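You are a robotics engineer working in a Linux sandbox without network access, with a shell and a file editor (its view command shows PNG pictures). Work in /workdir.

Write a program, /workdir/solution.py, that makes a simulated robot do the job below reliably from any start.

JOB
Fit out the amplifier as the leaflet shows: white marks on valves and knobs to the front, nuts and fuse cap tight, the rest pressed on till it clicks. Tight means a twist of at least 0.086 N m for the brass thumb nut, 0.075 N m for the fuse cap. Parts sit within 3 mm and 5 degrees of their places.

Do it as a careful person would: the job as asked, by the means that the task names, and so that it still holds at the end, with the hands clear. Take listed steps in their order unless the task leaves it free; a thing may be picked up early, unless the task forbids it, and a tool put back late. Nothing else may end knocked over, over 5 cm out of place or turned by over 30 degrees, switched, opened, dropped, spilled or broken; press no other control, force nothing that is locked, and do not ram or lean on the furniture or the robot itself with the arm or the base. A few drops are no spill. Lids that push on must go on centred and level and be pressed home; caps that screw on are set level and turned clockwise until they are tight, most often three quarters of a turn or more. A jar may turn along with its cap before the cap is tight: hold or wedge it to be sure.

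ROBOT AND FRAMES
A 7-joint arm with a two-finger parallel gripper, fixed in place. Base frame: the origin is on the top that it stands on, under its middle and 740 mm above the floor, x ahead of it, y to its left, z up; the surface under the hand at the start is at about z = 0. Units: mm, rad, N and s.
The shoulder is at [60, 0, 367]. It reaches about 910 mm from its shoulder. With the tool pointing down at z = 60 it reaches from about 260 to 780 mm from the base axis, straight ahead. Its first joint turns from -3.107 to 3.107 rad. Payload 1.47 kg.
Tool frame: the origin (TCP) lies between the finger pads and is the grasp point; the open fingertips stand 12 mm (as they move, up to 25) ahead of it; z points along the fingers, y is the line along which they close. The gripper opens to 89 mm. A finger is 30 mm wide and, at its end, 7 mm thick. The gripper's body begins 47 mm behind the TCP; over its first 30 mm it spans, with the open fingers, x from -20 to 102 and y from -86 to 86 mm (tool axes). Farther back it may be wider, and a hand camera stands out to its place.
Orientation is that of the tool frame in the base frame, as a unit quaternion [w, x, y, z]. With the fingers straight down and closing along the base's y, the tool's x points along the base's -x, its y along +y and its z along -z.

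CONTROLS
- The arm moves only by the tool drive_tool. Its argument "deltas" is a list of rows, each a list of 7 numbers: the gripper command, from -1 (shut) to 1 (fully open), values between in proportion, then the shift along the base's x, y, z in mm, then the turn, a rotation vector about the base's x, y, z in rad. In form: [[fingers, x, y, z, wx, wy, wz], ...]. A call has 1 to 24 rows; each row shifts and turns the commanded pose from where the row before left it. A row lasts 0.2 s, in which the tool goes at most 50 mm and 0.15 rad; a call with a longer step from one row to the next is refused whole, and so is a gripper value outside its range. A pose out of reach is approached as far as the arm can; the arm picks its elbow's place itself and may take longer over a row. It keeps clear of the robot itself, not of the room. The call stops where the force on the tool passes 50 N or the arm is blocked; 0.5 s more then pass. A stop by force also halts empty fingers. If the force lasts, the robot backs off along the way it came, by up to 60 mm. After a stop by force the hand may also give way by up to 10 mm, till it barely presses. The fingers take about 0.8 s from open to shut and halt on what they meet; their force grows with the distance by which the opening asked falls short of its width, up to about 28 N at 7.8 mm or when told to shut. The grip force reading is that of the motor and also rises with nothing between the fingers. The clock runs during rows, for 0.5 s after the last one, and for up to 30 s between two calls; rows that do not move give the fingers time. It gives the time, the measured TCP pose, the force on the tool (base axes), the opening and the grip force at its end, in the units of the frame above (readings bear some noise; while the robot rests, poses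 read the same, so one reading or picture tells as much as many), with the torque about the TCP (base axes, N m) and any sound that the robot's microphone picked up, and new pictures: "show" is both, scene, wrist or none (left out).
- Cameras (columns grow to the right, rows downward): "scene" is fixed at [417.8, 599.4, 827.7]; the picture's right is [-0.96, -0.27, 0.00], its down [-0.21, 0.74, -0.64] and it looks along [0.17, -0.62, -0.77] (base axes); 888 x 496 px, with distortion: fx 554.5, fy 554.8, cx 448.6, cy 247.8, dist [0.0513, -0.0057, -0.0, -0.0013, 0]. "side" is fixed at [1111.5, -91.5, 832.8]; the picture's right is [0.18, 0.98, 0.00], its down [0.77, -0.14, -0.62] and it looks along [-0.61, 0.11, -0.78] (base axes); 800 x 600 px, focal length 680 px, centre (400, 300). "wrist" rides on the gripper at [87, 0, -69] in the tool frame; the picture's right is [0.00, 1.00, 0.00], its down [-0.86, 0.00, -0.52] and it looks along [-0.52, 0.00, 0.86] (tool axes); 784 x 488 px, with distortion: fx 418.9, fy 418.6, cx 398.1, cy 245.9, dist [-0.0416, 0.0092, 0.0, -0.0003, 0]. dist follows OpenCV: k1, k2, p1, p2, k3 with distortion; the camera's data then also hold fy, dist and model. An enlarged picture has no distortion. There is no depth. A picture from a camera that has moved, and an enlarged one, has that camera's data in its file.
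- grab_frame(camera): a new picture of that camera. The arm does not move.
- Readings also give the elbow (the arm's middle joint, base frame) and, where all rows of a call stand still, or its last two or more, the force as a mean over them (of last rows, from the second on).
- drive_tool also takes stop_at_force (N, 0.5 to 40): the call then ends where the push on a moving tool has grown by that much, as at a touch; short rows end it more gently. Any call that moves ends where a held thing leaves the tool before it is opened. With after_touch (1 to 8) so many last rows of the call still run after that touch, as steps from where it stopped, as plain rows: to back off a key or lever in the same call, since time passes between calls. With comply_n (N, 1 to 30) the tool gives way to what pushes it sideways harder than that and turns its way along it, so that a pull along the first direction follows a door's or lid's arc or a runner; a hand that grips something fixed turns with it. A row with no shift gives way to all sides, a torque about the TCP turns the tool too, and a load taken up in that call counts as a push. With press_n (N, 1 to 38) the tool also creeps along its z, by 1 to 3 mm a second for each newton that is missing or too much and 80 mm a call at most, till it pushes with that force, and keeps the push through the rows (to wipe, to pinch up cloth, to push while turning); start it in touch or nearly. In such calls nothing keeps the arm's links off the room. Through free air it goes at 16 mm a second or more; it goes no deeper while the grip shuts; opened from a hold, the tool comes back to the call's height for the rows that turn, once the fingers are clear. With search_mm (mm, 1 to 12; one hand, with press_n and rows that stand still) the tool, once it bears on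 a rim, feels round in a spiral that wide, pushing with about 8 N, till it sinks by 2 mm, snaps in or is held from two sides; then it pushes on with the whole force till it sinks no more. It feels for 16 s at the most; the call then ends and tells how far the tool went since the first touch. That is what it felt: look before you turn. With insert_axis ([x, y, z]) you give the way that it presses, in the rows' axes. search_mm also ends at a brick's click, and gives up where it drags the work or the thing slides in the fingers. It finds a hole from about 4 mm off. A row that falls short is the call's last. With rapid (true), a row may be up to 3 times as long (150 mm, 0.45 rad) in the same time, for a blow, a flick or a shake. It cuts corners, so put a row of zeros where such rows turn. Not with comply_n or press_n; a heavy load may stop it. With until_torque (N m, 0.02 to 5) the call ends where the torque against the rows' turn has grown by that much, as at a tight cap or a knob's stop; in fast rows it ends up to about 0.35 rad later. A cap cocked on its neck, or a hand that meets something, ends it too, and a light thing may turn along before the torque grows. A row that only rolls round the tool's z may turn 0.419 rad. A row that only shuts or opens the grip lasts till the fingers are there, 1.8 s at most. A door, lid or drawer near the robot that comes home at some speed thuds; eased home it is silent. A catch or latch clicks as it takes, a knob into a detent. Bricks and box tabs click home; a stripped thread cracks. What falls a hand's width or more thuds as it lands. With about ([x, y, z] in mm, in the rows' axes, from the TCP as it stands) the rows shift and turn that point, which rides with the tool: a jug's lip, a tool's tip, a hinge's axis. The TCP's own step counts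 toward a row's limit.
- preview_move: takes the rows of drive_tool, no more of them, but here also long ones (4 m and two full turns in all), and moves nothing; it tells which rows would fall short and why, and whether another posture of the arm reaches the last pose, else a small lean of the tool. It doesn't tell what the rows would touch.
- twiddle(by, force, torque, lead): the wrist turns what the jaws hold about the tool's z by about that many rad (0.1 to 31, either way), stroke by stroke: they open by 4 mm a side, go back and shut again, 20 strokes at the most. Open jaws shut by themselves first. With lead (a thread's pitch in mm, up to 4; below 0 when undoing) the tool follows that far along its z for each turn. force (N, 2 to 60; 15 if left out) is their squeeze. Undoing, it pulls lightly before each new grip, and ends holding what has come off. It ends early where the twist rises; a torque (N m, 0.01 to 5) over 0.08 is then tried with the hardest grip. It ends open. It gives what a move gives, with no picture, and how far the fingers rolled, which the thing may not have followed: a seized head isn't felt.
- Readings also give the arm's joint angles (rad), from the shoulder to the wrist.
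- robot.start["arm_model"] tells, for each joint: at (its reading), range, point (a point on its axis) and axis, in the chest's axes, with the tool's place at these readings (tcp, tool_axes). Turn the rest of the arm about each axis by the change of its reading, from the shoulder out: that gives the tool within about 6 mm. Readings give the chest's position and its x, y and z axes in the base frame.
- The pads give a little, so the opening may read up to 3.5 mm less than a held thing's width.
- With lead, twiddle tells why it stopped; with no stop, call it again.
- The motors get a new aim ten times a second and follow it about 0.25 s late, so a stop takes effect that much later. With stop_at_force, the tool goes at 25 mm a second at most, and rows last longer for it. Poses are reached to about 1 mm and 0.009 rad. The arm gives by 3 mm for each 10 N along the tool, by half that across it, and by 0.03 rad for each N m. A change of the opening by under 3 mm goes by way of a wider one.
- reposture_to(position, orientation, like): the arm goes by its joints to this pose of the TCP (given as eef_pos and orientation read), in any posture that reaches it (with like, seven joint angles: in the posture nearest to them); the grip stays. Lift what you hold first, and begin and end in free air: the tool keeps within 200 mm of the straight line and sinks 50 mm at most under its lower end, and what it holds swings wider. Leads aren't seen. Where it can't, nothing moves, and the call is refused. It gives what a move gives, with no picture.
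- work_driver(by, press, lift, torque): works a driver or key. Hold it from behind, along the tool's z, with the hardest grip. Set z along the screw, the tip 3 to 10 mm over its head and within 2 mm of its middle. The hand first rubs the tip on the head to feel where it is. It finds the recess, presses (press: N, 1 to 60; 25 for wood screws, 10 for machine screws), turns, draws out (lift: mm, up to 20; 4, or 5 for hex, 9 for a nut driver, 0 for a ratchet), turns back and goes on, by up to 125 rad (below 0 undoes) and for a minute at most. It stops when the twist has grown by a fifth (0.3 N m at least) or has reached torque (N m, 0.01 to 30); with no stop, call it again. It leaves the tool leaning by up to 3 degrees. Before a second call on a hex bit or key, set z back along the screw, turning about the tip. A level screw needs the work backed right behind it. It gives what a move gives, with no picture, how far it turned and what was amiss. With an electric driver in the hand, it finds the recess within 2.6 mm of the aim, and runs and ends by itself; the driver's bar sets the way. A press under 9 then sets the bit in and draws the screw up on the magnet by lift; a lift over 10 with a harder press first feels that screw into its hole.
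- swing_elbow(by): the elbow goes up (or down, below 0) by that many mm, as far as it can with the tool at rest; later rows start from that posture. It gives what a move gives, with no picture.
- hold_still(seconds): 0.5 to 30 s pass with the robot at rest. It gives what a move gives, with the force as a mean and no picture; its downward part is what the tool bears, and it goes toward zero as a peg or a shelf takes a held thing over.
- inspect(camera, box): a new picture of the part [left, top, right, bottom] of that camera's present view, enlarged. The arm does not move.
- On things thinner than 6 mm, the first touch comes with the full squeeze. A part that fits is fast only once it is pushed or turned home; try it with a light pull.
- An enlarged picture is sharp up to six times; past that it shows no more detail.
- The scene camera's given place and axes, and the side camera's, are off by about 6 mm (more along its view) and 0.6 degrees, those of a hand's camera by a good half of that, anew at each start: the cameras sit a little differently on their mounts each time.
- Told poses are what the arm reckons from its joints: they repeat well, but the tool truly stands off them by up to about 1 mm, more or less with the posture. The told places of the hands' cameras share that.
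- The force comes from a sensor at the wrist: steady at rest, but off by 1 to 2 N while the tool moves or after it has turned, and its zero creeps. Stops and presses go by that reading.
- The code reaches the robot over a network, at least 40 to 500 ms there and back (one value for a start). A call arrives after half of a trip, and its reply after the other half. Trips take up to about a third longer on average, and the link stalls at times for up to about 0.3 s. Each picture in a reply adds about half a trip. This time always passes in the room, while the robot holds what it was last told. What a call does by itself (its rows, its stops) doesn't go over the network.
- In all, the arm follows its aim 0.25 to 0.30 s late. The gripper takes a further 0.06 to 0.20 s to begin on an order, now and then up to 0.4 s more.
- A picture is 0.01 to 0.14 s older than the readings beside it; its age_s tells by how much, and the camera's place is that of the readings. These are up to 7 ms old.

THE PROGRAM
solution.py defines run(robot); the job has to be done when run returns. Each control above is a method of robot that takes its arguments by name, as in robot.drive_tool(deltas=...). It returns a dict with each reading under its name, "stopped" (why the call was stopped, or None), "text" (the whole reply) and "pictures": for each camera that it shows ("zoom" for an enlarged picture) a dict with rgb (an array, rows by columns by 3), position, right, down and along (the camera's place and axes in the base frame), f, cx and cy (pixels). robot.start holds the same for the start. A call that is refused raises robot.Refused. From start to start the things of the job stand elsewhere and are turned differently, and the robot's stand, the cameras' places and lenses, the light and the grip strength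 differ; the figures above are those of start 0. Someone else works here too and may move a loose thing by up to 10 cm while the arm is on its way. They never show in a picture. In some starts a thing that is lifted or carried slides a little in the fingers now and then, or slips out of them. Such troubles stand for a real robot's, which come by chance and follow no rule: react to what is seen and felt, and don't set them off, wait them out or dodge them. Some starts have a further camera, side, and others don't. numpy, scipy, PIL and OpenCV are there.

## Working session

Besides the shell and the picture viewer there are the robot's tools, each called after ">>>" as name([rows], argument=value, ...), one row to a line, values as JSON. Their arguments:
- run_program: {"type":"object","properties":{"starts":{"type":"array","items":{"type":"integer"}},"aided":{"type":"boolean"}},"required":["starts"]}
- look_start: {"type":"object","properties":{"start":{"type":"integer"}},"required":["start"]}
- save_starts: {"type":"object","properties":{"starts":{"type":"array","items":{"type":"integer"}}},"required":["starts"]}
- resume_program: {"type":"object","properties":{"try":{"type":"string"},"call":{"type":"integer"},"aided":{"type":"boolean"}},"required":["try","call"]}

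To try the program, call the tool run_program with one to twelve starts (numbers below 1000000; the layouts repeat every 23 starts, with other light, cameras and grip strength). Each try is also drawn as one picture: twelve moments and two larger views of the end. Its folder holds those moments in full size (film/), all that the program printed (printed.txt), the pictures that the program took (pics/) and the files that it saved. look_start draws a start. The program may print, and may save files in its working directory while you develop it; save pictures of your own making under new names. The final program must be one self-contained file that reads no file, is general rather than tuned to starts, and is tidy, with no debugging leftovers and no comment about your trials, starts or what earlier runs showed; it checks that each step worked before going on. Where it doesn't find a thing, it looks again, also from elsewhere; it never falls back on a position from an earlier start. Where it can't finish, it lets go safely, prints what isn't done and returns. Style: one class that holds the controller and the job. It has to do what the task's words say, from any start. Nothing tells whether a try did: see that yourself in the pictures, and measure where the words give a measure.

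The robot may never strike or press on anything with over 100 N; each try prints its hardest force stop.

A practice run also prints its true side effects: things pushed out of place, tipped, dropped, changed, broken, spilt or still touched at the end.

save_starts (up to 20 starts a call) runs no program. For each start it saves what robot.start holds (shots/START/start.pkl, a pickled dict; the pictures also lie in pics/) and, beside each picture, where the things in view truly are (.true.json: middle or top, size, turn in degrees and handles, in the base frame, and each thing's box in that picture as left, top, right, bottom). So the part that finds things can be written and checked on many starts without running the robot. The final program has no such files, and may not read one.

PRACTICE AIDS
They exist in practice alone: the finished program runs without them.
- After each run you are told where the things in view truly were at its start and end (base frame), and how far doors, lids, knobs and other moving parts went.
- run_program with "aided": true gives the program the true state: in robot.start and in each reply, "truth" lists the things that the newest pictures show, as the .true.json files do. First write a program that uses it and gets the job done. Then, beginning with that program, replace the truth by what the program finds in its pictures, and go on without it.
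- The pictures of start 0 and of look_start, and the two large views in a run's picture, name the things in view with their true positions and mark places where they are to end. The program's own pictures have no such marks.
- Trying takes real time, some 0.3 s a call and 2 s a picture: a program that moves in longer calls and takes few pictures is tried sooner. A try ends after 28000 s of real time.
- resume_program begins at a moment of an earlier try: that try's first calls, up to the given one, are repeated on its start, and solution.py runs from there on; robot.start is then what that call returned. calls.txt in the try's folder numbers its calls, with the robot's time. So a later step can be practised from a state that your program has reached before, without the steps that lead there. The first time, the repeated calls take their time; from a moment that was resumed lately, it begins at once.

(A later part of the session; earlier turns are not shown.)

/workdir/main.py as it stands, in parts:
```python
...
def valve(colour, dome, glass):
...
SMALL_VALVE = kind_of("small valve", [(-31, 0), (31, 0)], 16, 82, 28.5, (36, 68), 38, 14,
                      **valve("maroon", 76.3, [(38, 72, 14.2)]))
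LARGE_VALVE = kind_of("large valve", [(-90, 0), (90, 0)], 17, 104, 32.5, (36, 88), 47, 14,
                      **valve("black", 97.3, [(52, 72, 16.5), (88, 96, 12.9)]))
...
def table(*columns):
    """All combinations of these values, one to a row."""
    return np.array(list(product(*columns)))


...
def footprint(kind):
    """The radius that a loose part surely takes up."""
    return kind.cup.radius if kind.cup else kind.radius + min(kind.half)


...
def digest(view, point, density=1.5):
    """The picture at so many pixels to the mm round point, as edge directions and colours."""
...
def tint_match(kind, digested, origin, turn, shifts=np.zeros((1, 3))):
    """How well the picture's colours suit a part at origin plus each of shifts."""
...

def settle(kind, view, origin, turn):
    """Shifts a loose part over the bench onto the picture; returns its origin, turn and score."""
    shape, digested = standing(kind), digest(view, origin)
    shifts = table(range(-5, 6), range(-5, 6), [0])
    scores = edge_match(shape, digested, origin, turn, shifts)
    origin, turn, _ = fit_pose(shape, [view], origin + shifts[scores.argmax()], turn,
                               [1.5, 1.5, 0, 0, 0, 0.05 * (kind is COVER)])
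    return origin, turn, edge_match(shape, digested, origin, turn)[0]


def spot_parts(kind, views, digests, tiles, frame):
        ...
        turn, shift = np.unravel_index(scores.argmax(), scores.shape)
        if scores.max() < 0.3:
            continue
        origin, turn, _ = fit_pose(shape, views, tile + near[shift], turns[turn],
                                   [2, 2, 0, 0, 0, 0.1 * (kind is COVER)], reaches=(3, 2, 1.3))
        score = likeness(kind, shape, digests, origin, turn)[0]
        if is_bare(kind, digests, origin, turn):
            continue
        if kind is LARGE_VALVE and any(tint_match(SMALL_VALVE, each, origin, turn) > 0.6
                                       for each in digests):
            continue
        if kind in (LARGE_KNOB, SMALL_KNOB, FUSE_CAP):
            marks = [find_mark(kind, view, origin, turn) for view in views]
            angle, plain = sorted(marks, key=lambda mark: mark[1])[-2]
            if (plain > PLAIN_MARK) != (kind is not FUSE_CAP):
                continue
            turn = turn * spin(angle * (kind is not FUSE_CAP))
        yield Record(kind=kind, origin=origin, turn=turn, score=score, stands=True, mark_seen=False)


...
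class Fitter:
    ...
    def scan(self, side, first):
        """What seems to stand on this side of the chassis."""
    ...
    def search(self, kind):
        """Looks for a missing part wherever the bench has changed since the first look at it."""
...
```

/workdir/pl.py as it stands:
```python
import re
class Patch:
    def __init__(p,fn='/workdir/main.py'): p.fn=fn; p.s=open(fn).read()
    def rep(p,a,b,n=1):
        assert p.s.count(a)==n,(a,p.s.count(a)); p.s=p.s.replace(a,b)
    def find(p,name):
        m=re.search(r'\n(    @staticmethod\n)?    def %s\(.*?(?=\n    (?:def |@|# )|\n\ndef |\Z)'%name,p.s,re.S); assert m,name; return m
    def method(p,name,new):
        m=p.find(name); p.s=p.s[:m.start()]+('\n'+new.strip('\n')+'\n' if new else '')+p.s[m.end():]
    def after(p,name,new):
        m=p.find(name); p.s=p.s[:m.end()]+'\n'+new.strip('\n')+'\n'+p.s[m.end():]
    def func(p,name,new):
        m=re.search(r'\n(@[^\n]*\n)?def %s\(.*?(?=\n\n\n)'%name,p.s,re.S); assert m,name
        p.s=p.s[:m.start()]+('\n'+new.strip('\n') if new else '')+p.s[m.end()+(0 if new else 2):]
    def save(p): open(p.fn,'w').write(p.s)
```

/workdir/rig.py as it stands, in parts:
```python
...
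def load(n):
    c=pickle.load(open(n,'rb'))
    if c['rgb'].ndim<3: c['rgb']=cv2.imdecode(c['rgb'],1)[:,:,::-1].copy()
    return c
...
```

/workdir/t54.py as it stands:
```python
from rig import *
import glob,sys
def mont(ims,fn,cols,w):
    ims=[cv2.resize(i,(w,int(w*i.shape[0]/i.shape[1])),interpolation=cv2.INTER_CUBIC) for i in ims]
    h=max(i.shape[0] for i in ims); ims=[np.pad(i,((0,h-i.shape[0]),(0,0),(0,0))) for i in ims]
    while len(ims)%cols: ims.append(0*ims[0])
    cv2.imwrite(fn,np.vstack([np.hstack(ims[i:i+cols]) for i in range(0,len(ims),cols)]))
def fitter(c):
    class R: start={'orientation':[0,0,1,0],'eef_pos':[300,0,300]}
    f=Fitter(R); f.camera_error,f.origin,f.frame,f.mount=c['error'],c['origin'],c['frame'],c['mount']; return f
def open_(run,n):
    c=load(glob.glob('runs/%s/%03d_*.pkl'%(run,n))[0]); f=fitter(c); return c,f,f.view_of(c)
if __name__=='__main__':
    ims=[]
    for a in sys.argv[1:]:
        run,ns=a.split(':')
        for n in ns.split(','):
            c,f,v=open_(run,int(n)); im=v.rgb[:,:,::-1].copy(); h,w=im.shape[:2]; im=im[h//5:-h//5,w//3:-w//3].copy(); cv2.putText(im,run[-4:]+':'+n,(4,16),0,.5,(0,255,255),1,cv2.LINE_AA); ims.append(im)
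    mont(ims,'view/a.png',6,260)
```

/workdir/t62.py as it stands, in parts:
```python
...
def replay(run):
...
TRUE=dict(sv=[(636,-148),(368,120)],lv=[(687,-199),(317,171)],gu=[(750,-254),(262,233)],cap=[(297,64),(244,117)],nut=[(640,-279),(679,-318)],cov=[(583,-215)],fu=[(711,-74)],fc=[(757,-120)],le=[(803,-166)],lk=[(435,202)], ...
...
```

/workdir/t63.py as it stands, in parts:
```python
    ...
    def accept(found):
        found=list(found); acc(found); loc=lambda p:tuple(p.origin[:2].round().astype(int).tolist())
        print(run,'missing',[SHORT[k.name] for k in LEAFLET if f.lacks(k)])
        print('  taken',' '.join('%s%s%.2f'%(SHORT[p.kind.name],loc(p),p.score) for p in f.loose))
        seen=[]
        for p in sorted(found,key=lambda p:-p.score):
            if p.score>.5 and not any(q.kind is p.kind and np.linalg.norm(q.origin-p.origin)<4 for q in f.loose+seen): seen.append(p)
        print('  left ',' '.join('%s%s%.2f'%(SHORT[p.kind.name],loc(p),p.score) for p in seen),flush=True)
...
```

```bash
cd /workdir; cat > p7.py <<'E'
from pl import *
p=Patch()
p.rep('''        if kind is LARGE_VALVE and any(tint_match(SMALL_VALVE, each, origin, turn) > 0.6
                                       for each in digests):
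            continue
''','''        if kind is LARGE_VALVE and has_red_base(digests, origin, turn):
            continue
''')
p.rep('''def settle(kind, view, origin, turn):
''','''def has_red_base(digests, origin, turn):
    """Whether the valve at about this place shows the base of a small valve."""
    shifts = table(range(-4, 5), range(-4, 5), [0])
    return any(tint_match(SMALL_VALVE, each, origin, turn, shifts).max() > 0.6 for each in digests)


def settle(kind, view, origin, turn):
''')
p.save()
E
python3 p7.py; cat > t64.py <<'E'
from t62 import *
for run in sys.argv[1:]:
  try:
    f=replay(run); found=f.scan(1,0)+f.scan(-1,0); f.accept(found)
    true=lambda p:min(np.linalg.norm(p.origin[:2]-xy) for xy in TRUE[SHORT[p.kind.name]])<8
    wrong=[(SHORT[p.kind.name],p.origin[:2].round()) for p in f.loose if not true(p)]
    rivals={}
    for p in found:
        if true(p): continue
        q=min(f.loose,key=lambda q:np.linalg.norm(q.origin-p.origin)); at=np.linalg.norm(q.origin-p.origin)<footprint(p.kind)+footprint(q.kind)-2
        m=(q.score if at else min([x.score for x in f.loose if x.kind is p.kind]+[9]))-p.score; key=SHORT[p.kind.name]+'@'+(SHORT[q.kind.name] if at else 'free')
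        if p.score>.45: rivals[key]=min(m,rivals.get(key,9))
    ring=[max(tint_match(SMALL_VALVE,d,p.origin,p.turn,table(range(-4,5),range(-4,5),[0])).max() for d in [digest(e.view,e.middle) for e in f.first_views[3:]]) for p in f.loose if p.kind is LARGE_VALVE]
    lo=min(f.loose,key=lambda p:p.score)
    print(run[-4:],len(f.loose),'low %s %.2f'%(SHORT[lo.kind.name],lo.score),wrong,'lv red',np.array(ring),' '.join('%s %.2f'%kv for kv in sorted(rivals.items(),key=lambda kv:kv[1])[:3]),flush=True)
  except Exception as e: print(run,'ERR',repr(e)[:80],flush=True)
E
export OMP_NUM_THREADS=1; timeout 330 python3 t64.py $(cd runs; ls -d 035_start2008 035_start200[0-7] 035_start2009 035_start201*) > o0.txt & timeout 330 python3 t64.py $(cd runs; ls -d 032_start*) > o1.txt; wait; cat o0.txt o1.txt
```

```text
2000 16 low cov 0.57 [] lv red [0. 0.] lv@sv 0.17 fc@lv 0.23 fu@nut 0.34
2001 16 low cov 0.57 [] lv red [0. 0.] fu@nut 0.16 lv@sv 0.18 fc@lv 0.25
2002 16 low sv 0.54 [] lv red [0. 0.] fu@nut 0.13 lv@sv 0.19 fc@lv 0.25
2003 16 low sv 0.62 [] lv red [0. 0.] fu@nut 0.16 lv@sv 0.20 sk@sv 0.26
2004 16 low cov 0.58 [] lv red [0. 0.] fu@nut 0.16 lv@sv 0.20 fc@lv 0.28
2005 16 low cov 0.57 [] lv red [0. 0.] lv@sv 0.16 fu@nut 0.17 fc@lv 0.27
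2006 16 low cov 0.61 [] lv red [0. 0.] fu@nut 0.16 lv@sv 0.19 fc@sv 0.25
2007 16 low cov 0.57 [] lv red [0. 0.] fu@nut 0.16 lv@sv 0.19 fc@lv 0.27
2008 16 low cov 0.58 [] lv red [0. 0.] fu@nut 0.16 lv@sv 0.20 fc@lv 0.25
2009 16 low cov 0.59 [] lv red [0. 0.] fu@nut 0.12 fc@lv 0.23 lv@sv 0.24
2010 16 low cov 0.55 [] lv red [0. 0.] lv@sv 0.15 fu@nut 0.15 fc@lv 0.22
2011 16 low cov 0.57 [] lv red [0. 0.] lk@sv -0.05 lv@sv 0.14 fu@nut 0.17
1000 16 low cov 0.59 [] lv red [0. 0.] fu@nut 0.16 lv@sv 0.19 fc@lv 0.27
1001 16 low cov 0.59 [] lv red [0. 0.] fu@nut 0.15 lv@sv 0.19 sk@sv 0.23
1002 16 low sv 0.59 [] lv red [0. 0.] fu@nut 0.14 lv@sv 0.18 sk@sv 0.23
1003 16 low sv 0.52 [] lv red [0. 0.] fu@nut 0.14 fc@lv 0.18
1004 16 low cov 0.58 [] lv red [0. 0.] fu@nut 0.16 lv@sv 0.20 fc@lv 0.31
1005 16 low cov 0.58 [] lv red [0. 0.] fu@nut 0.15 lv@sv 0.18 fc@lv 0.25
1006 16 low cov 0.59 [] lv red [0. 0.] lk@sv -0.05 fu@nut 0.13 lv@sv 0.14
1007 16 low cov 0.59 [] lv red [0. 0.] fu@nut 0.15 lv@sv 0.18 fc@lv 0.25
1008 16 low cov 0.57 [] lv red [0. 0.] fu@nut 0.16 lv@sv 0.23 fc@lv 0.27
1009 16 low cov 0.57 [] lv red [0. 0.] fu@nut 0.15 lv@sv 0.15 fc@lv 0.25
1010 16 low cov 0.59 [] lv red [0. 0.] lk@sv -0.04 fu@nut 0.14 lv@sv 0.21
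1011 16 low sv 0.53 [] lv red [0. 0.] fu@nut 0.15 lv@sv 0.15 fc@lv 0.24
```

```bash
cd /workdir; python3 - <<'E'
import json,glob
for s in (2000,2006):
    L=open(f'runs/035_start{s}/calls.txt').read().splitlines(); print(s,len(L),[l for l in L if 'reposture' in l or 'swing' in l][:12])
E
ls runs/035_start2000/film
```

```text
2000 845 ['3 5.6 s reposture_to', '21 29.8 s swing_elbow', '25 36.5 s swing_elbow', '27 39.1 s swing_elbow', '29 40.6 s swing_elbow', '31 43.6 s swing_elbow', '38 51.8 s swing_elbow', '44 58.5 s swing_elbow', '46 71.1 s swing_elbow', '552 863.4 s swing_elbow', '567 883.8 s swing_elbow']
2006 843 ['3 5.1 s reposture_to', '21 31.4 s swing_elbow', '25 38.5 s swing_elbow', '27 41.5 s swing_elbow', '30 45.3 s swing_elbow', '42 60.3 s swing_elbow', '44 73.0 s swing_elbow', '539 846.4 s swing_elbow', '550 864.0 s swing_elbow']
00_0s.png
01_35s.png
02_76s.png
03_141s.png
04_210s.png
05_298s.png
06_416s.png
07_574s.png
08_747s.png
09_922s.png
10_1077s.png
11_1233s.png
```

View /workdir/runs/035_start2000/film.png

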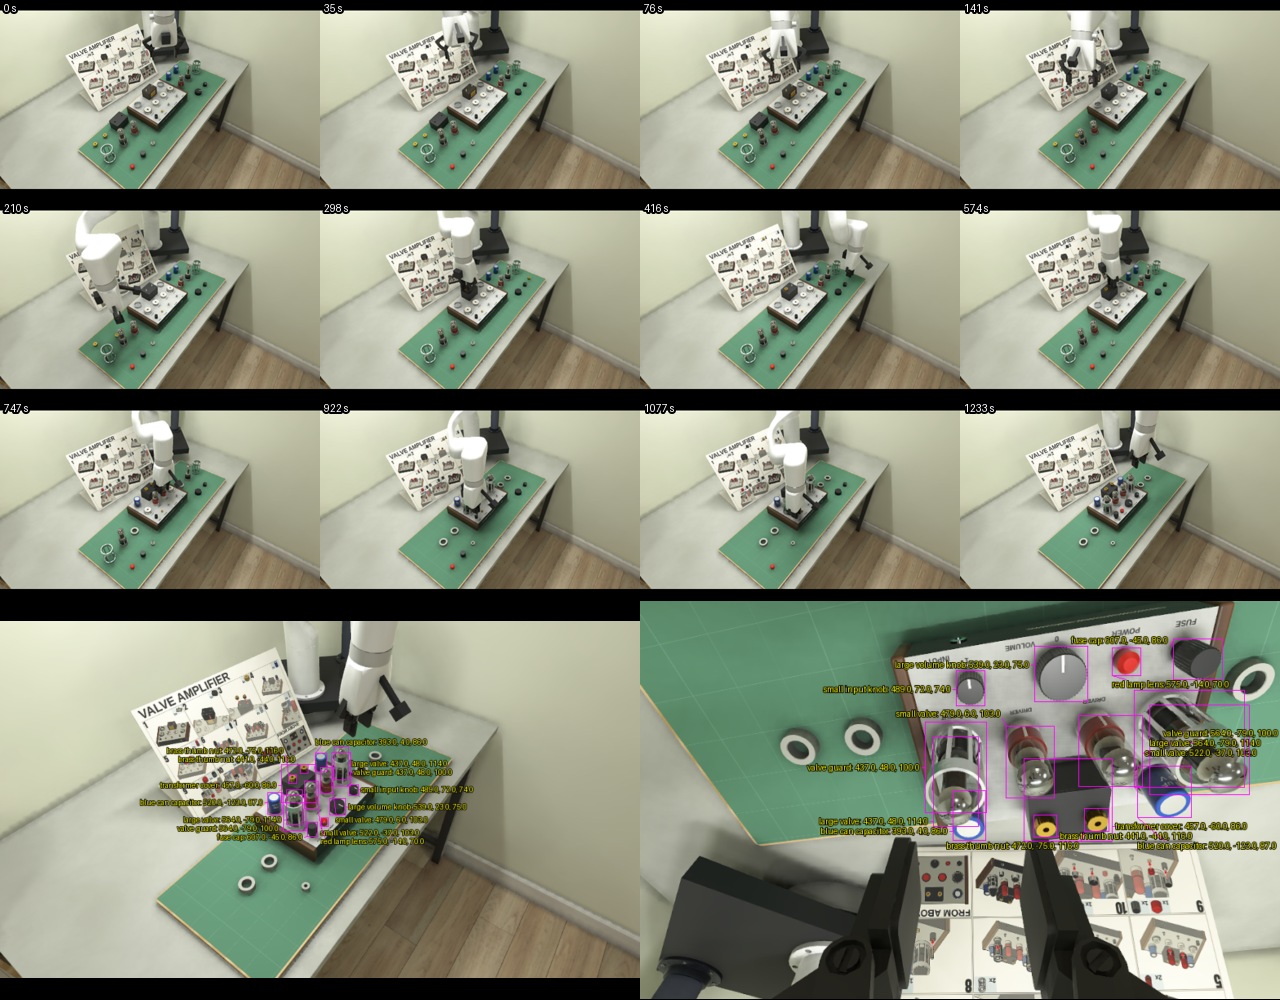

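```bash
cd /workdir; python3 - <<'E'
import ast,re,collections
s=open('main.py').read(); t=ast.parse(s)
words=collections.Counter(re.findall(r'[A-Za-z_]\w*',s))
names=[n.name for n in ast.walk(t) if isinstance(n,(ast.FunctionDef,ast.ClassDef))]+[x.id for n in t.body if isinstance(n,ast.Assign) for x in ast.walk(n.targets[0]) if isinstance(x,ast.Name)]+[a.asname or a.name for n in t.body if isinstance(n,(ast.Import,ast.ImportFrom)) for a in n.names]
print('unused',[n for n in names if words[n]<2 and n!='__init__'])
print('long',[i for i,l in enumerate(s.splitlines(),1) if len(l)>100], 'lines',len(s.splitlines()))
print([l.strip() for l in s.splitlines() if re.search(r'print\(|open\(|truth|pickle',l)])
E
cp main.py solution.py; cp main.py src/main_v11.py; diff src/main_v10.py solution.py
```

```text
unused []
long [] lines 1866
['def footprint(kind):', 'free = all(np.linalg.norm(part.origin - other.origin) > footprint(part.kind)', '+ footprint(other.kind) - 2 for other in self.loose)', 'print(f"Trouble: {trouble}.")', 'print(f"Stopped: {trouble}.")', 'print("Not done:", ", ".join(kind.name for kind, _ in steps[len(self.fitted):]))']
465a466,471
> def has_red_base(digests, origin, turn):
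>     """Whether the valve at about this place shows the base of a small valve."""
>     shifts = table(range(-4, 5), range(-4, 5), [0])
>     return any(tint_match(SMALL_VALVE, each, origin, turn, shifts).max() > 0.6 for each in digests)
> 
> 
496,497c502
<         if kind is LARGE_VALVE and any(tint_match(SMALL_VALVE, each, origin, turn) > 0.6
<                                        for each in digests):
---
>         if kind is LARGE_VALVE and has_red_base(digests, origin, turn):
```

>>> run_program(starts=[3000,3001,3002,3003,3004,3005,3006,3007,3008,3009,3010,3011])

```text
start 3000: the program ran to its end; ended at 1096 s after 768 calls; force stops 0; side effects: none; picture: runs/036_start3000/film.png
truly, at the start (base frame, mm): transformer cover middle [583.0, -216.0, 36.0], turned 138.0 degrees; long fuse middle [711.0, -74.0, 28.0], turned 135.0 degrees; brass thumb nut middle [640.0, -279.0, 19.0], turned 135.0 degrees; blue can capacitor middle [297.0, 64.0, 36.0], turned 135.0 degrees; small valve middle [636.0, -148.0, 53.0], turned 170.0 degrees; large valve middle [687.0, -199.0, 64.0], turned 114.0 degrees; valve guard middle [750.0, -255.0, 50.0], turned 135.0 degrees; brass thumb nut middle [679.0, -318.0, 19.0], turned 135.0 degrees; blue can capacitor middle [244.0, 117.0, 36.0], turned 135.0 degrees; small valve middle [368.0, 120.0, 53.0], turned 85.0 degrees; large valve middle [317.0, 171.0, 64.0], turned 165.0 degrees; valve guard middle [262.0, 233.0, 50.0], turned 135.0 degrees; fuse cap middle [757.0, -120.0, 24.0], turned 135.0 degrees; red lamp lens middle [803.0, -166.0, 20.0], turned 135.0 degrees; large volume knob middle [435.0, 202.0, 22.0], turned 175.0 degrees; small input knob middle [382.0, 255.0, 21.0], turned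 110.0 degrees
truly, at the end (base frame, mm): transformer cover middle [456.0, -59.0, 86.0], turned 135.0 degrees; long fuse middle [607.0, -45.0, 78.0], turned 136.0 degrees; brass thumb nut middle [472.0, -75.0, 116.0], turned -139.0 degrees; blue can capacitor middle [521.0, -123.0, 86.0], turned 125.0 degrees; small valve middle [523.0, -38.0, 103.0], turned 135.0 degrees; large valve middle [564.0, -79.0, 114.0], turned 135.0 degrees; valve guard middle [564.0, -79.0, 100.0], turned 145.0 degrees; brass thumb nut middle [441.0, -44.0, 116.0], turned -147.0 degrees; blue can capacitor middle [393.0, 4.0, 86.0], turned 5.0 degrees; small valve middle [479.0, 6.0, 103.0], turned 134.0 degrees; large valve middle [437.0, 48.0, 114.0], turned 136.0 degrees; valve guard middle [437.0, 48.0, 100.0], turned 85.0 degrees; fuse cap middle [607.0, -45.0, 86.0], turned 155.0 degrees; red lamp lens middle [576.0, -14.0, 70.0], turned 34.0 degrees; large volume knob middle [539.0, 23.0, 75.0], turned 135.0 degrees; small input knob middle [489.0, 72.0, 74.0], turned 135.0 degrees

start 3001: the program ran to its end; ended at 1160 s after 848 calls; force stops 0; side effects: none; picture: runs/036_start3001/film.png
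truly, at the start (base frame, mm): transformer cover middle [583.0, -215.0, 36.0], turned 138.0 degrees; long fuse middle [711.0, -74.0, 28.0], turned 135.0 degrees; brass thumb nut middle [640.0, -279.0, 19.0], turned 135.0 degrees; blue can capacitor middle [297.0, 64.0, 36.0], turned 135.0 degrees; small valve middle [636.0, -148.0, 53.0], turned 170.0 degrees; large valve middle [687.0, -199.0, 64.0], turned 114.0 degrees; valve guard middle [750.0, -254.0, 50.0], turned 135.0 degrees; brass thumb nut middle [679.0, -318.0, 19.0], turned 135.0 degrees; blue can capacitor middle [244.0, 117.0, 36.0], turned 135.0 degrees; small valve middle [368.0, 120.0, 53.0], turned 85.0 degrees; large valve middle [317.0, 171.0, 64.0], turned 165.0 degrees; valve guard middle [262.0, 233.0, 50.0], turned 135.0 degrees; fuse cap middle [757.0, -120.0, 24.0], turned 135.0 degrees; red lamp lens middle [803.0, -166.0, 20.0], turned 135.0 degrees; large volume knob middle [435.0, 202.0, 22.0], turned 175.0 degrees; small input knob middle [382.0, 255.0, 21.0], turned 110.0 degrees
truly, at the end (base frame, mm): transformer cover middle [457.0, -58.0, 86.0], turned 135.0 degrees; long fuse middle [607.0, -45.0, 78.0], turned 125.0 degrees; brass thumb nut middle [473.0, -75.0, 116.0], turned -138.0 degrees; blue can capacitor middle [521.0, -123.0, 86.0], turned 125.0 degrees; small valve middle [523.0, -37.0, 103.0], turned 135.0 degrees; large valve middle [565.0, -79.0, 114.0], turned 135.0 degrees; valve guard middle [565.0, -79.0, 100.0], turned -115.0 degrees; brass thumb nut middle [441.0, -44.0, 116.0], turned -147.0 degrees; blue can capacitor middle [393.0, 4.0, 86.0], turned -3.0 degrees; small valve middle [479.0, 6.0, 103.0], turned 135.0 degrees; large valve middle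 [437.0, 48.0, 114.0], turned 134.0 degrees; valve guard middle [437.0, 48.0, 100.0], turned 95.0 degrees; fuse cap middle [607.0, -45.0, 86.0], turned 155.0 degrees; red lamp lens middle [576.0, -14.0, 70.0], turned 32.0 degrees; large volume knob middle [539.0, 23.0, 75.0], turned 135.0 degrees; small input knob middle [490.0, 72.0, 74.0], turned 135.0 degrees

start 3002: the program ran to its end; ended at 1156 s after 789 calls; force stops 0; side effects: none; picture: runs/036_start3002/film.png
truly, at the start (base frame, mm): transformer cover middle [583.0, -215.0, 36.0], turned 138.0 degrees; long fuse middle [711.0, -74.0, 28.0], turned 135.0 degrees; brass thumb nut middle [640.0, -279.0, 19.0], turned 135.0 degrees; blue can capacitor middle [297.0, 64.0, 36.0], turned 135.0 degrees; small valve middle [636.0, -148.0, 53.0], turned 170.0 degrees; large valve middle [687.0, -199.0, 64.0], turned 114.0 degrees; valve guard middle [750.0, -254.0, 50.0], turned 135.0 degrees; brass thumb nut middle [679.0, -318.0, 19.0], turned 135.0 degrees; blue can capacitor middle [244.0, 117.0, 36.0], turned 135.0 degrees; small valve middle [368.0, 120.0, 53.0], turned 85.0 degrees; large valve middle [317.0, 171.0, 64.0], turned 165.0 degrees; valve guard middle [262.0, 233.0, 50.0], turned 135.0 degrees; fuse cap middle [757.0, -120.0, 24.0], turned 135.0 degrees; red lamp lens middle [803.0, -166.0, 20.0], turned 135.0 degrees; large volume knob middle [435.0, 202.0, 22.0], turned 175.0 degrees; small input knob middle [382.0, 255.0, 21.0], turned 110.0 degrees
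truly, at the end (base frame, mm): transformer cover middle [458.0, -59.0, 86.0], turned 135.0 degrees; long fuse middle [607.0, -45.0, 78.0], turned 135.0 degrees; brass thumb nut middle [472.0, -75.0, 116.0], turned -143.0 degrees; blue can capacitor middle [521.0, -123.0, 86.0], turned 125.0 degrees; small valve middle [523.0, -37.0, 103.0], turned 135.0 degrees; large valve middle [564.0, -79.0, 114.0], turned 133.0 degrees; valve guard middle [564.0, -79.0, 100.0], turned -115.0 degrees; brass thumb nut middle [441.0, -44.0, 116.0], turned -166.0 degrees; blue can capacitor middle [393.0, 4.0, 86.0], turned 5.0 degrees; small valve middle [479.0, 7.0, 103.0], turned 135.0 degrees; large valve middle [437.0, 48.0, 114.0], turned 136.0 degrees; valve guard middle [437.0, 48.0, 100.0], turned 85.0 degrees; fuse cap middle [607.0, -45.0, 86.0], turned 155.0 degrees; red lamp lens middle [576.0, -14.0, 70.0], turned 45.0 degrees; large volume knob middle [539.0, 23.0, 75.0], turned 135.0 degrees; small input knob middle [489.0, 72.0, 74.0], turned 135.0 degrees

start 3003: the program ran to its end; ended at 1072 s after 790 calls; force stops 0; side effects: none; picture: runs/036_start3003/film.png
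truly, at the start (base frame, mm): transformer cover middle [583.0, -215.0, 36.0], turned 138.0 degrees; long fuse middle [711.0, -74.0, 28.0], turned 135.0 degrees; brass thumb nut middle [640.0, -279.0, 19.0], turned 135.0 degrees; blue can capacitor middle [297.0, 64.0, 36.0], turned 135.0 degrees; small valve middle [636.0, -148.0, 53.0], turned 170.0 degrees; large valve middle [687.0, -199.0, 64.0], turned 114.0 degrees; valve guard middle [750.0, -254.0, 50.0], turned 135.0 degrees; brass thumb nut middle [679.0, -318.0, 19.0], turned 135.0 degrees; blue can capacitor middle [244.0, 117.0, 36.0], turned 135.0 degrees; small valve middle [368.0, 120.0, 53.0], turned 85.0 degrees; large valve middle [317.0, 171.0, 64.0], turned 165.0 degrees; valve guard middle [262.0, 233.0, 50.0], turned 135.0 degrees; fuse cap middle [757.0, -120.0, 24.0], turned 135.0 degrees; red lamp lens middle [803.0, -166.0, 20.0], turned 135.0 degrees; large volume knob middle [435.0, 202.0, 22.0], turned 175.0 degrees; small input knob middle [382.0, 255.0, 21.0], turned 110.0 degrees
truly, at the end (base frame, mm): transformer cover middle [457.0, -60.0, 86.0], turned 135.0 degrees; long fuse middle [607.0, -45.0, 78.0], turned 125.0 degrees; brass thumb nut middle [472.0, -75.0, 116.0], turned -140.0 degrees; blue can capacitor middle [521.0, -123.0, 86.0], turned 115.0 degrees; small valve middle [522.0, -37.0, 103.0], turned 135.0 degrees; large valve middle [564.0, -79.0, 114.0], turned 135.0 degrees; valve guard middle [564.0, -79.0, 100.0], turned -114.0 degrees; brass thumb nut middle [441.0, -44.0, 116.0], turned -145.0 degrees; blue can capacitor middle [393.0, 4.0, 86.0], turned 5.0 degrees; small valve middle [479.0, 6.0, 103.0], turned 135.0 degrees; large valve middle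 [437.0, 48.0, 114.0], turned 133.0 degrees; valve guard middle [437.0, 48.0, 100.0], turned 85.0 degrees; fuse cap middle [607.0, -45.0, 86.0], turned 155.0 degrees; red lamp lens middle [575.0, -14.0, 70.0], turned 45.0 degrees; large volume knob middle [539.0, 23.0, 75.0], turned 135.0 degrees; small input knob middle [489.0, 72.0, 74.0], turned 135.0 degrees

start 3004: the program ran to its end; ended at 1171 s after 865 calls; force stops 0; side effects: none; picture: runs/036_start3004/film.png
truly, at the start (base frame, mm): transformer cover middle [583.0, -215.0, 36.0], turned 138.0 degrees; long fuse middle [711.0, -74.0, 28.0], turned 135.0 degrees; brass thumb nut middle [640.0, -279.0, 19.0], turned 135.0 degrees; blue can capacitor middle [297.0, 64.0, 36.0], turned 135.0 degrees; small valve middle [636.0, -148.0, 53.0], turned 170.0 degrees; large valve middle [687.0, -199.0, 64.0], turned 114.0 degrees; valve guard middle [750.0, -254.0, 50.0], turned 135.0 degrees; brass thumb nut middle [679.0, -318.0, 19.0], turned 135.0 degrees; blue can capacitor middle [244.0, 117.0, 36.0], turned 135.0 degrees; small valve middle [368.0, 120.0, 53.0], turned 85.0 degrees; large valve middle [317.0, 171.0, 64.0], turned 165.0 degrees; valve guard middle [262.0, 233.0, 50.0], turned 135.0 degrees; fuse cap middle [757.0, -120.0, 24.0], turned 135.0 degrees; red lamp lens middle [803.0, -166.0, 20.0], turned 135.0 degrees; large volume knob middle [435.0, 202.0, 22.0], turned 175.0 degrees; small input knob middle [382.0, 255.0, 21.0], turned 110.0 degrees
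truly, at the end (base frame, mm): transformer cover middle [457.0, -59.0, 86.0], turned 135.0 degrees; long fuse middle [607.0, -45.0, 78.0], turned 125.0 degrees; brass thumb nut middle [472.0, -75.0, 116.0], turned -142.0 degrees; blue can capacitor middle [521.0, -123.0, 86.0], turned 125.0 degrees; small valve middle [523.0, -37.0, 103.0], turned 135.0 degrees; large valve middle [564.0, -79.0, 114.0], turned 135.0 degrees; valve guard middle [564.0, -79.0, 100.0], turned 145.0 degrees; brass thumb nut middle [441.0, -44.0, 116.0], turned -170.0 degrees; blue can capacitor middle [393.0, 4.0, 86.0], turned -5.0 degrees; small valve middle [479.0, 6.0, 103.0], turned 135.0 degrees; large valve middle [437.0, 48.0, 114.0], turned 136.0 degrees; valve guard middle [437.0, 48.0, 100.0], turned 85.0 degrees; fuse cap middle [607.0, -45.0, 86.0], turned 155.0 degrees; red lamp lens middle [576.0, -14.0, 70.0], turned 45.0 degrees; large volume knob middle [539.0, 23.0, 75.0], turned 135.0 degrees; small input knob middle [489.0, 72.0, 74.0], turned 136.0 degrees
Trouble: the small knob slipped out of the fingers.

start 3005: the program ran to its end; ended at 978 s after 846 calls; force stops 0; side effects: none; picture: runs/036_start3005/film.png
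truly, at the start (base frame, mm): transformer cover middle [583.0, -215.0, 36.0], turned 138.0 degrees; long fuse middle [711.0, -74.0, 28.0], turned 135.0 degrees; brass thumb nut middle [640.0, -279.0, 19.0], turned 135.0 degrees; blue can capacitor middle [297.0, 64.0, 36.0], turned 135.0 degrees; small valve middle [636.0, -148.0, 53.0], turned 170.0 degrees; large valve middle [687.0, -199.0, 64.0], turned 114.0 degrees; valve guard middle [750.0, -254.0, 50.0], turned 135.0 degrees; brass thumb nut middle [679.0, -318.0, 19.0], turned 135.0 degrees; blue can capacitor middle [244.0, 117.0, 36.0], turned 135.0 degrees; small valve middle [368.0, 120.0, 53.0], turned 85.0 degrees; large valve middle [317.0, 171.0, 64.0], turned 165.0 degrees; valve guard middle [262.0, 233.0, 50.0], turned 135.0 degrees; fuse cap middle [757.0, -120.0, 24.0], turned 135.0 degrees; red lamp lens middle [803.0, -166.0, 20.0], turned 135.0 degrees; large volume knob middle [435.0, 202.0, 22.0], turned 175.0 degrees; small input knob middle [382.0, 255.0, 21.0], turned 110.0 degrees
truly, at the end (base frame, mm): transformer cover middle [456.0, -59.0, 86.0], turned 135.0 degrees; long fuse middle [607.0, -45.0, 78.0], turned 125.0 degrees; brass thumb nut middle [472.0, -75.0, 116.0], turned -139.0 degrees; blue can capacitor middle [520.0, -123.0, 86.0], turned 115.0 degrees; small valve middle [522.0, -37.0, 103.0], turned 135.0 degrees; large valve middle [564.0, -79.0, 114.0], turned 133.0 degrees; valve guard middle [564.0, -79.0, 100.0], turned -115.0 degrees; brass thumb nut middle [441.0, -44.0, 116.0], turned -149.0 degrees; blue can capacitor middle [393.0, 5.0, 86.0], turned 6.0 degrees; small valve middle [479.0, 7.0, 103.0], turned 135.0 degrees; large valve middle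 [437.0, 48.0, 114.0], turned 136.0 degrees; valve guard middle [437.0, 48.0, 100.0], turned 85.0 degrees; fuse cap middle [606.0, -45.0, 86.0], turned 155.0 degrees; red lamp lens middle [575.0, -14.0, 70.0], turned 31.0 degrees; large volume knob middle [539.0, 23.0, 75.0], turned 135.0 degrees; small input knob middle [489.0, 72.0, 74.0], turned 135.0 degrees

start 3006: the program ran to its end; ended at 1175 s after 850 calls; force stops 0; side effects: none; picture: runs/036_start3006/film.png
truly, at the start (base frame, mm): transformer cover middle [583.0, -215.0, 36.0], turned 138.0 degrees; long fuse middle [711.0, -74.0, 28.0], turned 135.0 degrees; brass thumb nut middle [640.0, -279.0, 19.0], turned 135.0 degrees; blue can capacitor middle [297.0, 64.0, 36.0], turned 135.0 degrees; small valve middle [636.0, -148.0, 53.0], turned 170.0 degrees; large valve middle [687.0, -199.0, 64.0], turned 114.0 degrees; valve guard middle [750.0, -254.0, 50.0], turned 135.0 degrees; brass thumb nut middle [679.0, -318.0, 19.0], turned 135.0 degrees; blue can capacitor middle [244.0, 117.0, 36.0], turned 135.0 degrees; small valve middle [368.0, 120.0, 53.0], turned 85.0 degrees; large valve middle [317.0, 171.0, 64.0], turned 165.0 degrees; valve guard middle [262.0, 233.0, 50.0], turned 135.0 degrees; fuse cap middle [757.0, -120.0, 24.0], turned 135.0 degrees; red lamp lens middle [803.0, -166.0, 20.0], turned 135.0 degrees; large volume knob middle [435.0, 202.0, 22.0], turned 175.0 degrees; small input knob middle [382.0, 255.0, 21.0], turned 110.0 degrees
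truly, at the end (base frame, mm): transformer cover middle [457.0, -59.0, 86.0], turned 135.0 degrees; long fuse middle [607.0, -45.0, 78.0], turned 135.0 degrees; brass thumb nut middle [472.0, -75.0, 116.0], turned -137.0 degrees; blue can capacitor middle [521.0, -123.0, 86.0], turned 125.0 degrees; small valve middle [523.0, -37.0, 103.0], turned 135.0 degrees; large valve middle [564.0, -79.0, 114.0], turned 134.0 degrees; valve guard middle [564.0, -79.0, 100.0], turned 145.0 degrees; brass thumb nut middle [441.0, -44.0, 116.0], turned -152.0 degrees; blue can capacitor middle [393.0, 4.0, 86.0], turned 5.0 degrees; small valve middle [479.0, 7.0, 103.0], turned 135.0 degrees; large valve middle [437.0, 48.0, 114.0], turned 135.0 degrees; valve guard middle [437.0, 48.0, 100.0], turned 95.0 degrees; fuse cap middle [607.0, -45.0, 86.0], turned 155.0 degrees; red lamp lens middle [576.0, -14.0, 70.0], turned 45.0 degrees; large volume knob middle [539.0, 23.0, 75.0], turned 135.0 degrees; small input knob middle [489.0, 72.0, 74.0], turned 135.0 degrees
Trouble: the large knob is no longer where it was.

start 3007: the program ran to its end; ended at 997 s after 743 calls; force stops 0; side effects: none; picture: runs/036_start3007/film.png
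truly, at the start (base frame, mm): transformer cover middle [583.0, -215.0, 36.0], turned 138.0 degrees; long fuse middle [711.0, -74.0, 28.0], turned 135.0 degrees; brass thumb nut middle [640.0, -279.0, 19.0], turned 135.0 degrees; blue can capacitor middle [297.0, 64.0, 36.0], turned 135.0 degrees; small valve middle [636.0, -148.0, 53.0], turned 170.0 degrees; large valve middle [687.0, -199.0, 64.0], turned 114.0 degrees; valve guard middle [750.0, -254.0, 50.0], turned 135.0 degrees; brass thumb nut middle [679.0, -318.0, 19.0], turned 135.0 degrees; blue can capacitor middle [244.0, 117.0, 36.0], turned 135.0 degrees; small valve middle [368.0, 120.0, 53.0], turned 85.0 degrees; large valve middle [317.0, 171.0, 64.0], turned 165.0 degrees; valve guard middle [262.0, 233.0, 50.0], turned 135.0 degrees; fuse cap middle [757.0, -120.0, 24.0], turned 135.0 degrees; red lamp lens middle [803.0, -166.0, 20.0], turned 135.0 degrees; large volume knob middle [435.0, 202.0, 22.0], turned 175.0 degrees; small input knob middle [382.0, 255.0, 21.0], turned 110.0 degrees
truly, at the end (base frame, mm): transformer cover middle [457.0, -60.0, 86.0], turned 135.0 degrees; long fuse middle [607.0, -45.0, 78.0], turned 135.0 degrees; brass thumb nut middle [472.0, -75.0, 116.0], turned -143.0 degrees; blue can capacitor middle [521.0, -123.0, 86.0], turned 125.0 degrees; small valve middle [523.0, -37.0, 103.0], turned 135.0 degrees; large valve middle [564.0, -79.0, 114.0], turned 136.0 degrees; valve guard middle [564.0, -79.0, 100.0], turned 145.0 degrees; brass thumb nut middle [441.0, -44.0, 116.0], turned -153.0 degrees; blue can capacitor middle [393.0, 4.0, 86.0], turned -5.0 degrees; small valve middle [479.0, 6.0, 103.0], turned 135.0 degrees; large valve middle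 [437.0, 48.0, 114.0], turned 136.0 degrees; valve guard middle [437.0, 48.0, 100.0], turned -175.0 degrees; fuse cap middle [607.0, -45.0, 86.0], turned 155.0 degrees; red lamp lens middle [576.0, -14.0, 70.0], turned 45.0 degrees; large volume knob middle [539.0, 23.0, 75.0], turned 135.0 degrees; small input knob middle [489.0, 72.0, 74.0], turned 135.0 degrees

start 3008: the program ran to its end; ended at 984 s after 782 calls; force stops 0; side effects: none; picture: runs/036_start3008/film.png
truly, at the start (base frame, mm): transformer cover middle [583.0, -215.0, 36.0], turned 138.0 degrees; long fuse middle [711.0, -74.0, 28.0], turned 135.0 degrees; brass thumb nut middle [640.0, -279.0, 19.0], turned 135.0 degrees; blue can capacitor middle [297.0, 64.0, 36.0], turned 135.0 degrees; small valve middle [636.0, -148.0, 53.0], turned 170.0 degrees; large valve middle [687.0, -199.0, 64.0], turned 114.0 degrees; valve guard middle [750.0, -254.0, 50.0], turned 135.0 degrees; brass thumb nut middle [679.0, -318.0, 19.0], turned 135.0 degrees; blue can capacitor middle [244.0, 117.0, 36.0], turned 135.0 degrees; small valve middle [368.0, 120.0, 53.0], turned 85.0 degrees; large valve middle [317.0, 171.0, 64.0], turned 165.0 degrees; valve guard middle [262.0, 233.0, 50.0], turned 135.0 degrees; fuse cap middle [757.0, -120.0, 24.0], turned 135.0 degrees; red lamp lens middle [803.0, -166.0, 20.0], turned 135.0 degrees; large volume knob middle [435.0, 202.0, 22.0], turned 175.0 degrees; small input knob middle [382.0, 255.0, 21.0], turned 110.0 degrees
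truly, at the end (base frame, mm): transformer cover middle [458.0, -59.0, 86.0], turned 135.0 degrees; long fuse middle [607.0, -45.0, 78.0], turned 142.0 degrees; brass thumb nut middle [472.0, -75.0, 116.0], turned -142.0 degrees; blue can capacitor middle [521.0, -123.0, 86.0], turned 125.0 degrees; small valve middle [523.0, -37.0, 103.0], turned 135.0 degrees; large valve middle [564.0, -79.0, 114.0], turned 134.0 degrees; valve guard middle [564.0, -79.0, 100.0], turned -115.0 degrees; brass thumb nut middle [441.0, -44.0, 116.0], turned -147.0 degrees; blue can capacitor middle [393.0, 5.0, 86.0], turned 5.0 degrees; small valve middle [479.0, 7.0, 103.0], turned 135.0 degrees; large valve middle [437.0, 48.0, 114.0], turned 136.0 degrees; valve guard middle [437.0, 48.0, 100.0], turned 85.0 degrees; fuse cap middle [607.0, -45.0, 86.0], turned 154.0 degrees; red lamp lens middle [576.0, -14.0, 70.0], turned 45.0 degrees; large volume knob middle [539.0, 23.0, 75.0], turned 135.0 degrees; small input knob middle [489.0, 72.0, 74.0], turned 135.0 degrees

start 3009: the program ran to its end; ended at 1143 s after 935 calls; force stops 0; side effects: none; picture: runs/036_start3009/film.png
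truly, at the start (base frame, mm): transformer cover middle [583.0, -215.0, 36.0], turned 138.0 degrees; long fuse middle [711.0, -74.0, 28.0], turned 135.0 degrees; brass thumb nut middle [640.0, -279.0, 19.0], turned 135.0 degrees; blue can capacitor middle [297.0, 64.0, 36.0], turned 135.0 degrees; small valve middle [636.0, -148.0, 53.0], turned 170.0 degrees; large valve middle [687.0, -199.0, 64.0], turned 114.0 degrees; valve guard middle [750.0, -254.0, 50.0], turned 135.0 degrees; brass thumb nut middle [679.0, -318.0, 19.0], turned 135.0 degrees; blue can capacitor middle [244.0, 117.0, 36.0], turned 135.0 degrees; small valve middle [368.0, 120.0, 53.0], turned 85.0 degrees; large valve middle [317.0, 171.0, 64.0], turned 165.0 degrees; valve guard middle [262.0, 233.0, 50.0], turned 135.0 degrees; fuse cap middle [757.0, -120.0, 24.0], turned 135.0 degrees; red lamp lens middle [803.0, -166.0, 20.0], turned 135.0 degrees; large volume knob middle [435.0, 202.0, 22.0], turned 175.0 degrees; small input knob middle [382.0, 255.0, 21.0], turned 110.0 degrees
truly, at the end (base frame, mm): transformer cover middle [457.0, -58.0, 86.0], turned 135.0 degrees; long fuse middle [607.0, -45.0, 78.0], turned 141.0 degrees; brass thumb nut middle [472.0, -74.0, 116.0], turned -137.0 degrees; blue can capacitor middle [521.0, -122.0, 86.0], turned 125.0 degrees; small valve middle [523.0, -37.0, 103.0], turned 135.0 degrees; large valve middle [564.0, -79.0, 114.0], turned 135.0 degrees; valve guard middle [564.0, -79.0, 100.0], turned -115.0 degrees; brass thumb nut middle [441.0, -43.0, 116.0], turned -151.0 degrees; blue can capacitor middle [393.0, 5.0, 86.0], turned 5.0 degrees; small valve middle [479.0, 7.0, 103.0], turned 135.0 degrees; large valve middle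 [437.0, 49.0, 114.0], turned 138.0 degrees; valve guard middle [437.0, 49.0, 100.0], turned -175.0 degrees; fuse cap middle [607.0, -45.0, 86.0], turned 129.0 degrees; red lamp lens middle [576.0, -14.0, 70.0], turned 45.0 degrees; large volume knob middle [539.0, 23.0, 75.0], turned 135.0 degrees; small input knob middle [490.0, 73.0, 74.0], turned 137.0 degrees
Trouble: the small knob slipped out of the fingers.

start 3010: the program ran to its end; ended at 1190 s after 796 calls; force stops 0; side effects: none; picture: runs/036_start3010/film.png
truly, at the start (base frame, mm): transformer cover middle [583.0, -215.0, 36.0], turned 138.0 degrees; long fuse middle [711.0, -74.0, 28.0], turned 135.0 degrees; brass thumb nut middle [640.0, -279.0, 19.0], turned 135.0 degrees; blue can capacitor middle [297.0, 64.0, 36.0], turned 135.0 degrees; small valve middle [636.0, -148.0, 53.0], turned 170.0 degrees; large valve middle [687.0, -199.0, 64.0], turned 114.0 degrees; valve guard middle [750.0, -254.0, 50.0], turned 135.0 degrees; brass thumb nut middle [679.0, -318.0, 19.0], turned 135.0 degrees; blue can capacitor middle [244.0, 117.0, 36.0], turned 135.0 degrees; small valve middle [368.0, 120.0, 53.0], turned 85.0 degrees; large valve middle [317.0, 171.0, 64.0], turned 165.0 degrees; valve guard middle [262.0, 233.0, 50.0], turned 135.0 degrees; fuse cap middle [757.0, -120.0, 24.0], turned 135.0 degrees; red lamp lens middle [803.0, -166.0, 20.0], turned 135.0 degrees; large volume knob middle [435.0, 202.0, 22.0], turned 175.0 degrees; small input knob middle [382.0, 255.0, 21.0], turned 110.0 degrees
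truly, at the end (base frame, mm): transformer cover middle [457.0, -59.0, 86.0], turned 135.0 degrees; long fuse middle [607.0, -45.0, 78.0], turned 101.0 degrees; brass thumb nut middle [473.0, -75.0, 116.0], turned -141.0 degrees; blue can capacitor middle [521.0, -123.0, 86.0], turned 124.0 degrees; small valve middle [523.0, -38.0, 103.0], turned 135.0 degrees; large valve middle [564.0, -79.0, 114.0], turned 135.0 degrees; valve guard middle [564.0, -79.0, 100.0], turned 145.0 degrees; brass thumb nut middle [441.0, -44.0, 116.0], turned -165.0 degrees; blue can capacitor middle [393.0, 4.0, 86.0], turned 5.0 degrees; small valve middle [479.0, 6.0, 103.0], turned 135.0 degrees; large valve middle [437.0, 48.0, 114.0], turned 135.0 degrees; valve guard middle [437.0, 48.0, 100.0], turned -175.0 degrees; fuse cap middle [607.0, -45.0, 86.0], turned 156.0 degrees; red lamp lens middle [576.0, -14.0, 70.0], turned 21.0 degrees; large volume knob middle [539.0, 23.0, 75.0], turned 135.0 degrees; small input knob middle [489.0, 72.0, 74.0], turned 135.0 degrees

start 3011: the program ran to its end; ended at 1179 s after 847 calls; force stops 0; side effects: none; picture: runs/036_start3011/film.png
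truly, at the start (base frame, mm): transformer cover middle [583.0, -215.0, 36.0], turned 138.0 degrees; long fuse middle [711.0, -74.0, 28.0], turned 135.0 degrees; brass thumb nut middle [640.0, -279.0, 19.0], turned 135.0 degrees; blue can capacitor middle [297.0, 64.0, 36.0], turned 135.0 degrees; small valve middle [636.0, -148.0, 53.0], turned 170.0 degrees; large valve middle [687.0, -199.0, 64.0], turned 114.0 degrees; valve guard middle [750.0, -254.0, 50.0], turned 135.0 degrees; brass thumb nut middle [679.0, -318.0, 19.0], turned 135.0 degrees; blue can capacitor middle [244.0, 117.0, 36.0], turned 135.0 degrees; small valve middle [368.0, 120.0, 53.0], turned 85.0 degrees; large valve middle [317.0, 171.0, 64.0], turned 165.0 degrees; valve guard middle [262.0, 233.0, 50.0], turned 135.0 degrees; fuse cap middle [757.0, -120.0, 24.0], turned 135.0 degrees; red lamp lens middle [803.0, -166.0, 20.0], turned 135.0 degrees; large volume knob middle [435.0, 202.0, 22.0], turned 175.0 degrees; small input knob middle [382.0, 255.0, 21.0], turned 110.0 degrees
truly, at the end (base frame, mm): transformer cover middle [457.0, -60.0, 86.0], turned 135.0 degrees; long fuse middle [606.0, -45.0, 78.0], turned 125.0 degrees; brass thumb nut middle [472.0, -75.0, 116.0], turned -136.0 degrees; blue can capacitor middle [520.0, -123.0, 86.0], turned 125.0 degrees; small valve middle [522.0, -38.0, 103.0], turned 135.0 degrees; large valve middle [564.0, -79.0, 114.0], turned 134.0 degrees; valve guard middle [564.0, -79.0, 100.0], turned -115.0 degrees; brass thumb nut middle [441.0, -44.0, 116.0], turned -146.0 degrees; blue can capacitor middle [393.0, 4.0, 86.0], turned 5.0 degrees; small valve middle [478.0, 6.0, 103.0], turned 135.0 degrees; large valve middle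 [437.0, 48.0, 114.0], turned 135.0 degrees; valve guard middle [437.0, 48.0, 100.0], turned -175.0 degrees; fuse cap middle [607.0, -45.0, 86.0], turned 155.0 degrees; red lamp lens middle [575.0, -14.0, 70.0], turned 45.0 degrees; large volume knob middle [539.0, 23.0, 75.0], turned 135.0 degrees; small input knob middle [489.0, 72.0, 74.0], turned 135.0 degrees
```

```bash
cd /workdir; python3 - <<'E'
import json,glob,numpy as np
for s in (3009,3008):
    L=open(f'runs/036_start{s}/calls.txt').read().splitlines(); ins=[l.split() for l in L if 'inspect' in l]
    J=sorted(glob.glob(f'runs/036_start{s}/pics/*_zoom.json')); print(s,len(ins),len(J))
    for l,j in list(zip(ins,J))[-(46 if s==3009 else 30):]:
        d=json.load(open(j)); print(' ',l[0],l[1],j[-13:-10],np.round(d['position']).astype(int),end=';')
    print()
E
```

```text
3009 143 143
  580 741.2 629 [430 134 313];  585 751.5 634 [430 133 241];  591 762.2 640 [772 -14 147];  594 764.8 643 [770 -14 124];  602 772.0 652 [771 -14 149];  606 776.0 656 [677   4 216];  608 777.6 658 [677   4 197];  614 782.7 664 [677   4 191];  619 805.5 669 [676   1 191];  622 809.0 673 [817 -60 140];  625 812.1 676 [816 -60 108];  628 815.1 679 [816 -60 134];  631 818.8 682 [644  32 212];  633 820.4 684 [644  33 194];  636 823.5 687 [645  32 175];  830 1009.6 885 [686 -15 203];  834 1015.8 889 [733 -94 111];  837 1018.7 892 [732 -96  86];  840 1021.7 895 [732 -95 111];  843 1026.0 898 [646  57 163];  845 1027.6 900 [646  56 147];  851 1034.4 906 [646  56 162];  854 1038.5 909 [441 288 135];  857 1041.3 912 [441 286 105];  860 1044.9 915 [441 286 130];  862 1047.4 917 [599  84 192];  864 1049.0 920 [600  83 173];  869 1055.6 925 [599  83 189];  870 1055.8 926 [599  83 189];  873 1060.0 929 [473 275 125];  876 1062.8 932 [473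 275  96];  879 1065.8 935 [472 276 121];  886 1075.5 942 [414 235 354];  888 1077.9 944 [483 123 354];  892 1082.6 948 [336 343 355];  896 1087.9 952 [532 219 255];  898 1091.8 954 [338 235 255];  901 1099.1 957 [422  78 218];  904 1110.1 961 [509 223 124];  907 1112.9 964 [506 225  96];  913 1118.4 970 [506 226 121];  917 1122.6 974 [565 126 184];  919 1124.2 976 [564 126 166];  926 1130.1 983 [566 127 159];  931 1137.8 988 [564 126 177];  932 1138.0 989 [564 126 177];
3008 133 133
  566 736.7 615 [678   6 193];  573 761.7 623 [675   0 193];  576 765.2 626 [818 -58 142];  579 768.2 629 [818 -57 111];  586 774.8 636 [818 -58 136];  589 778.5 639 [644  35 216];  591 780.1 641 [644  34 198];  712 903.1 765 [688 -17 205];  716 909.3 769 [729 -93 113];  719 912.2 772 [730 -93  88];  722 915.4 775 [730 -93 113];  725 919.8 778 [648  59 166];  727 921.4 780 [649  58 148];  732 927.8 785 [648  60 163];  735 932.1 788 [436 291 138];  738 935.1 792 [440 288 107];  742 939.5 796 [440 287 133];  745 943.4 799 [598  84 196];  747 945.0 801 [598  83 177];  750 947.8 804 [597  83 170];  755 954.5 809 [597  83 191];  756 954.7 810 [597  83 190];  759 958.9 813 [474 275 126];  762 961.8 816 [473 275  98];  766 965.6 820 [474 275 122];  769 969.5 823 [567 128 184];  771 971.1 825 [565 129 167];  774 973.9 828 [566 128 160];  778 979.2 832 [566 128 180];  779 979.4 833 [566 128 180];
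```

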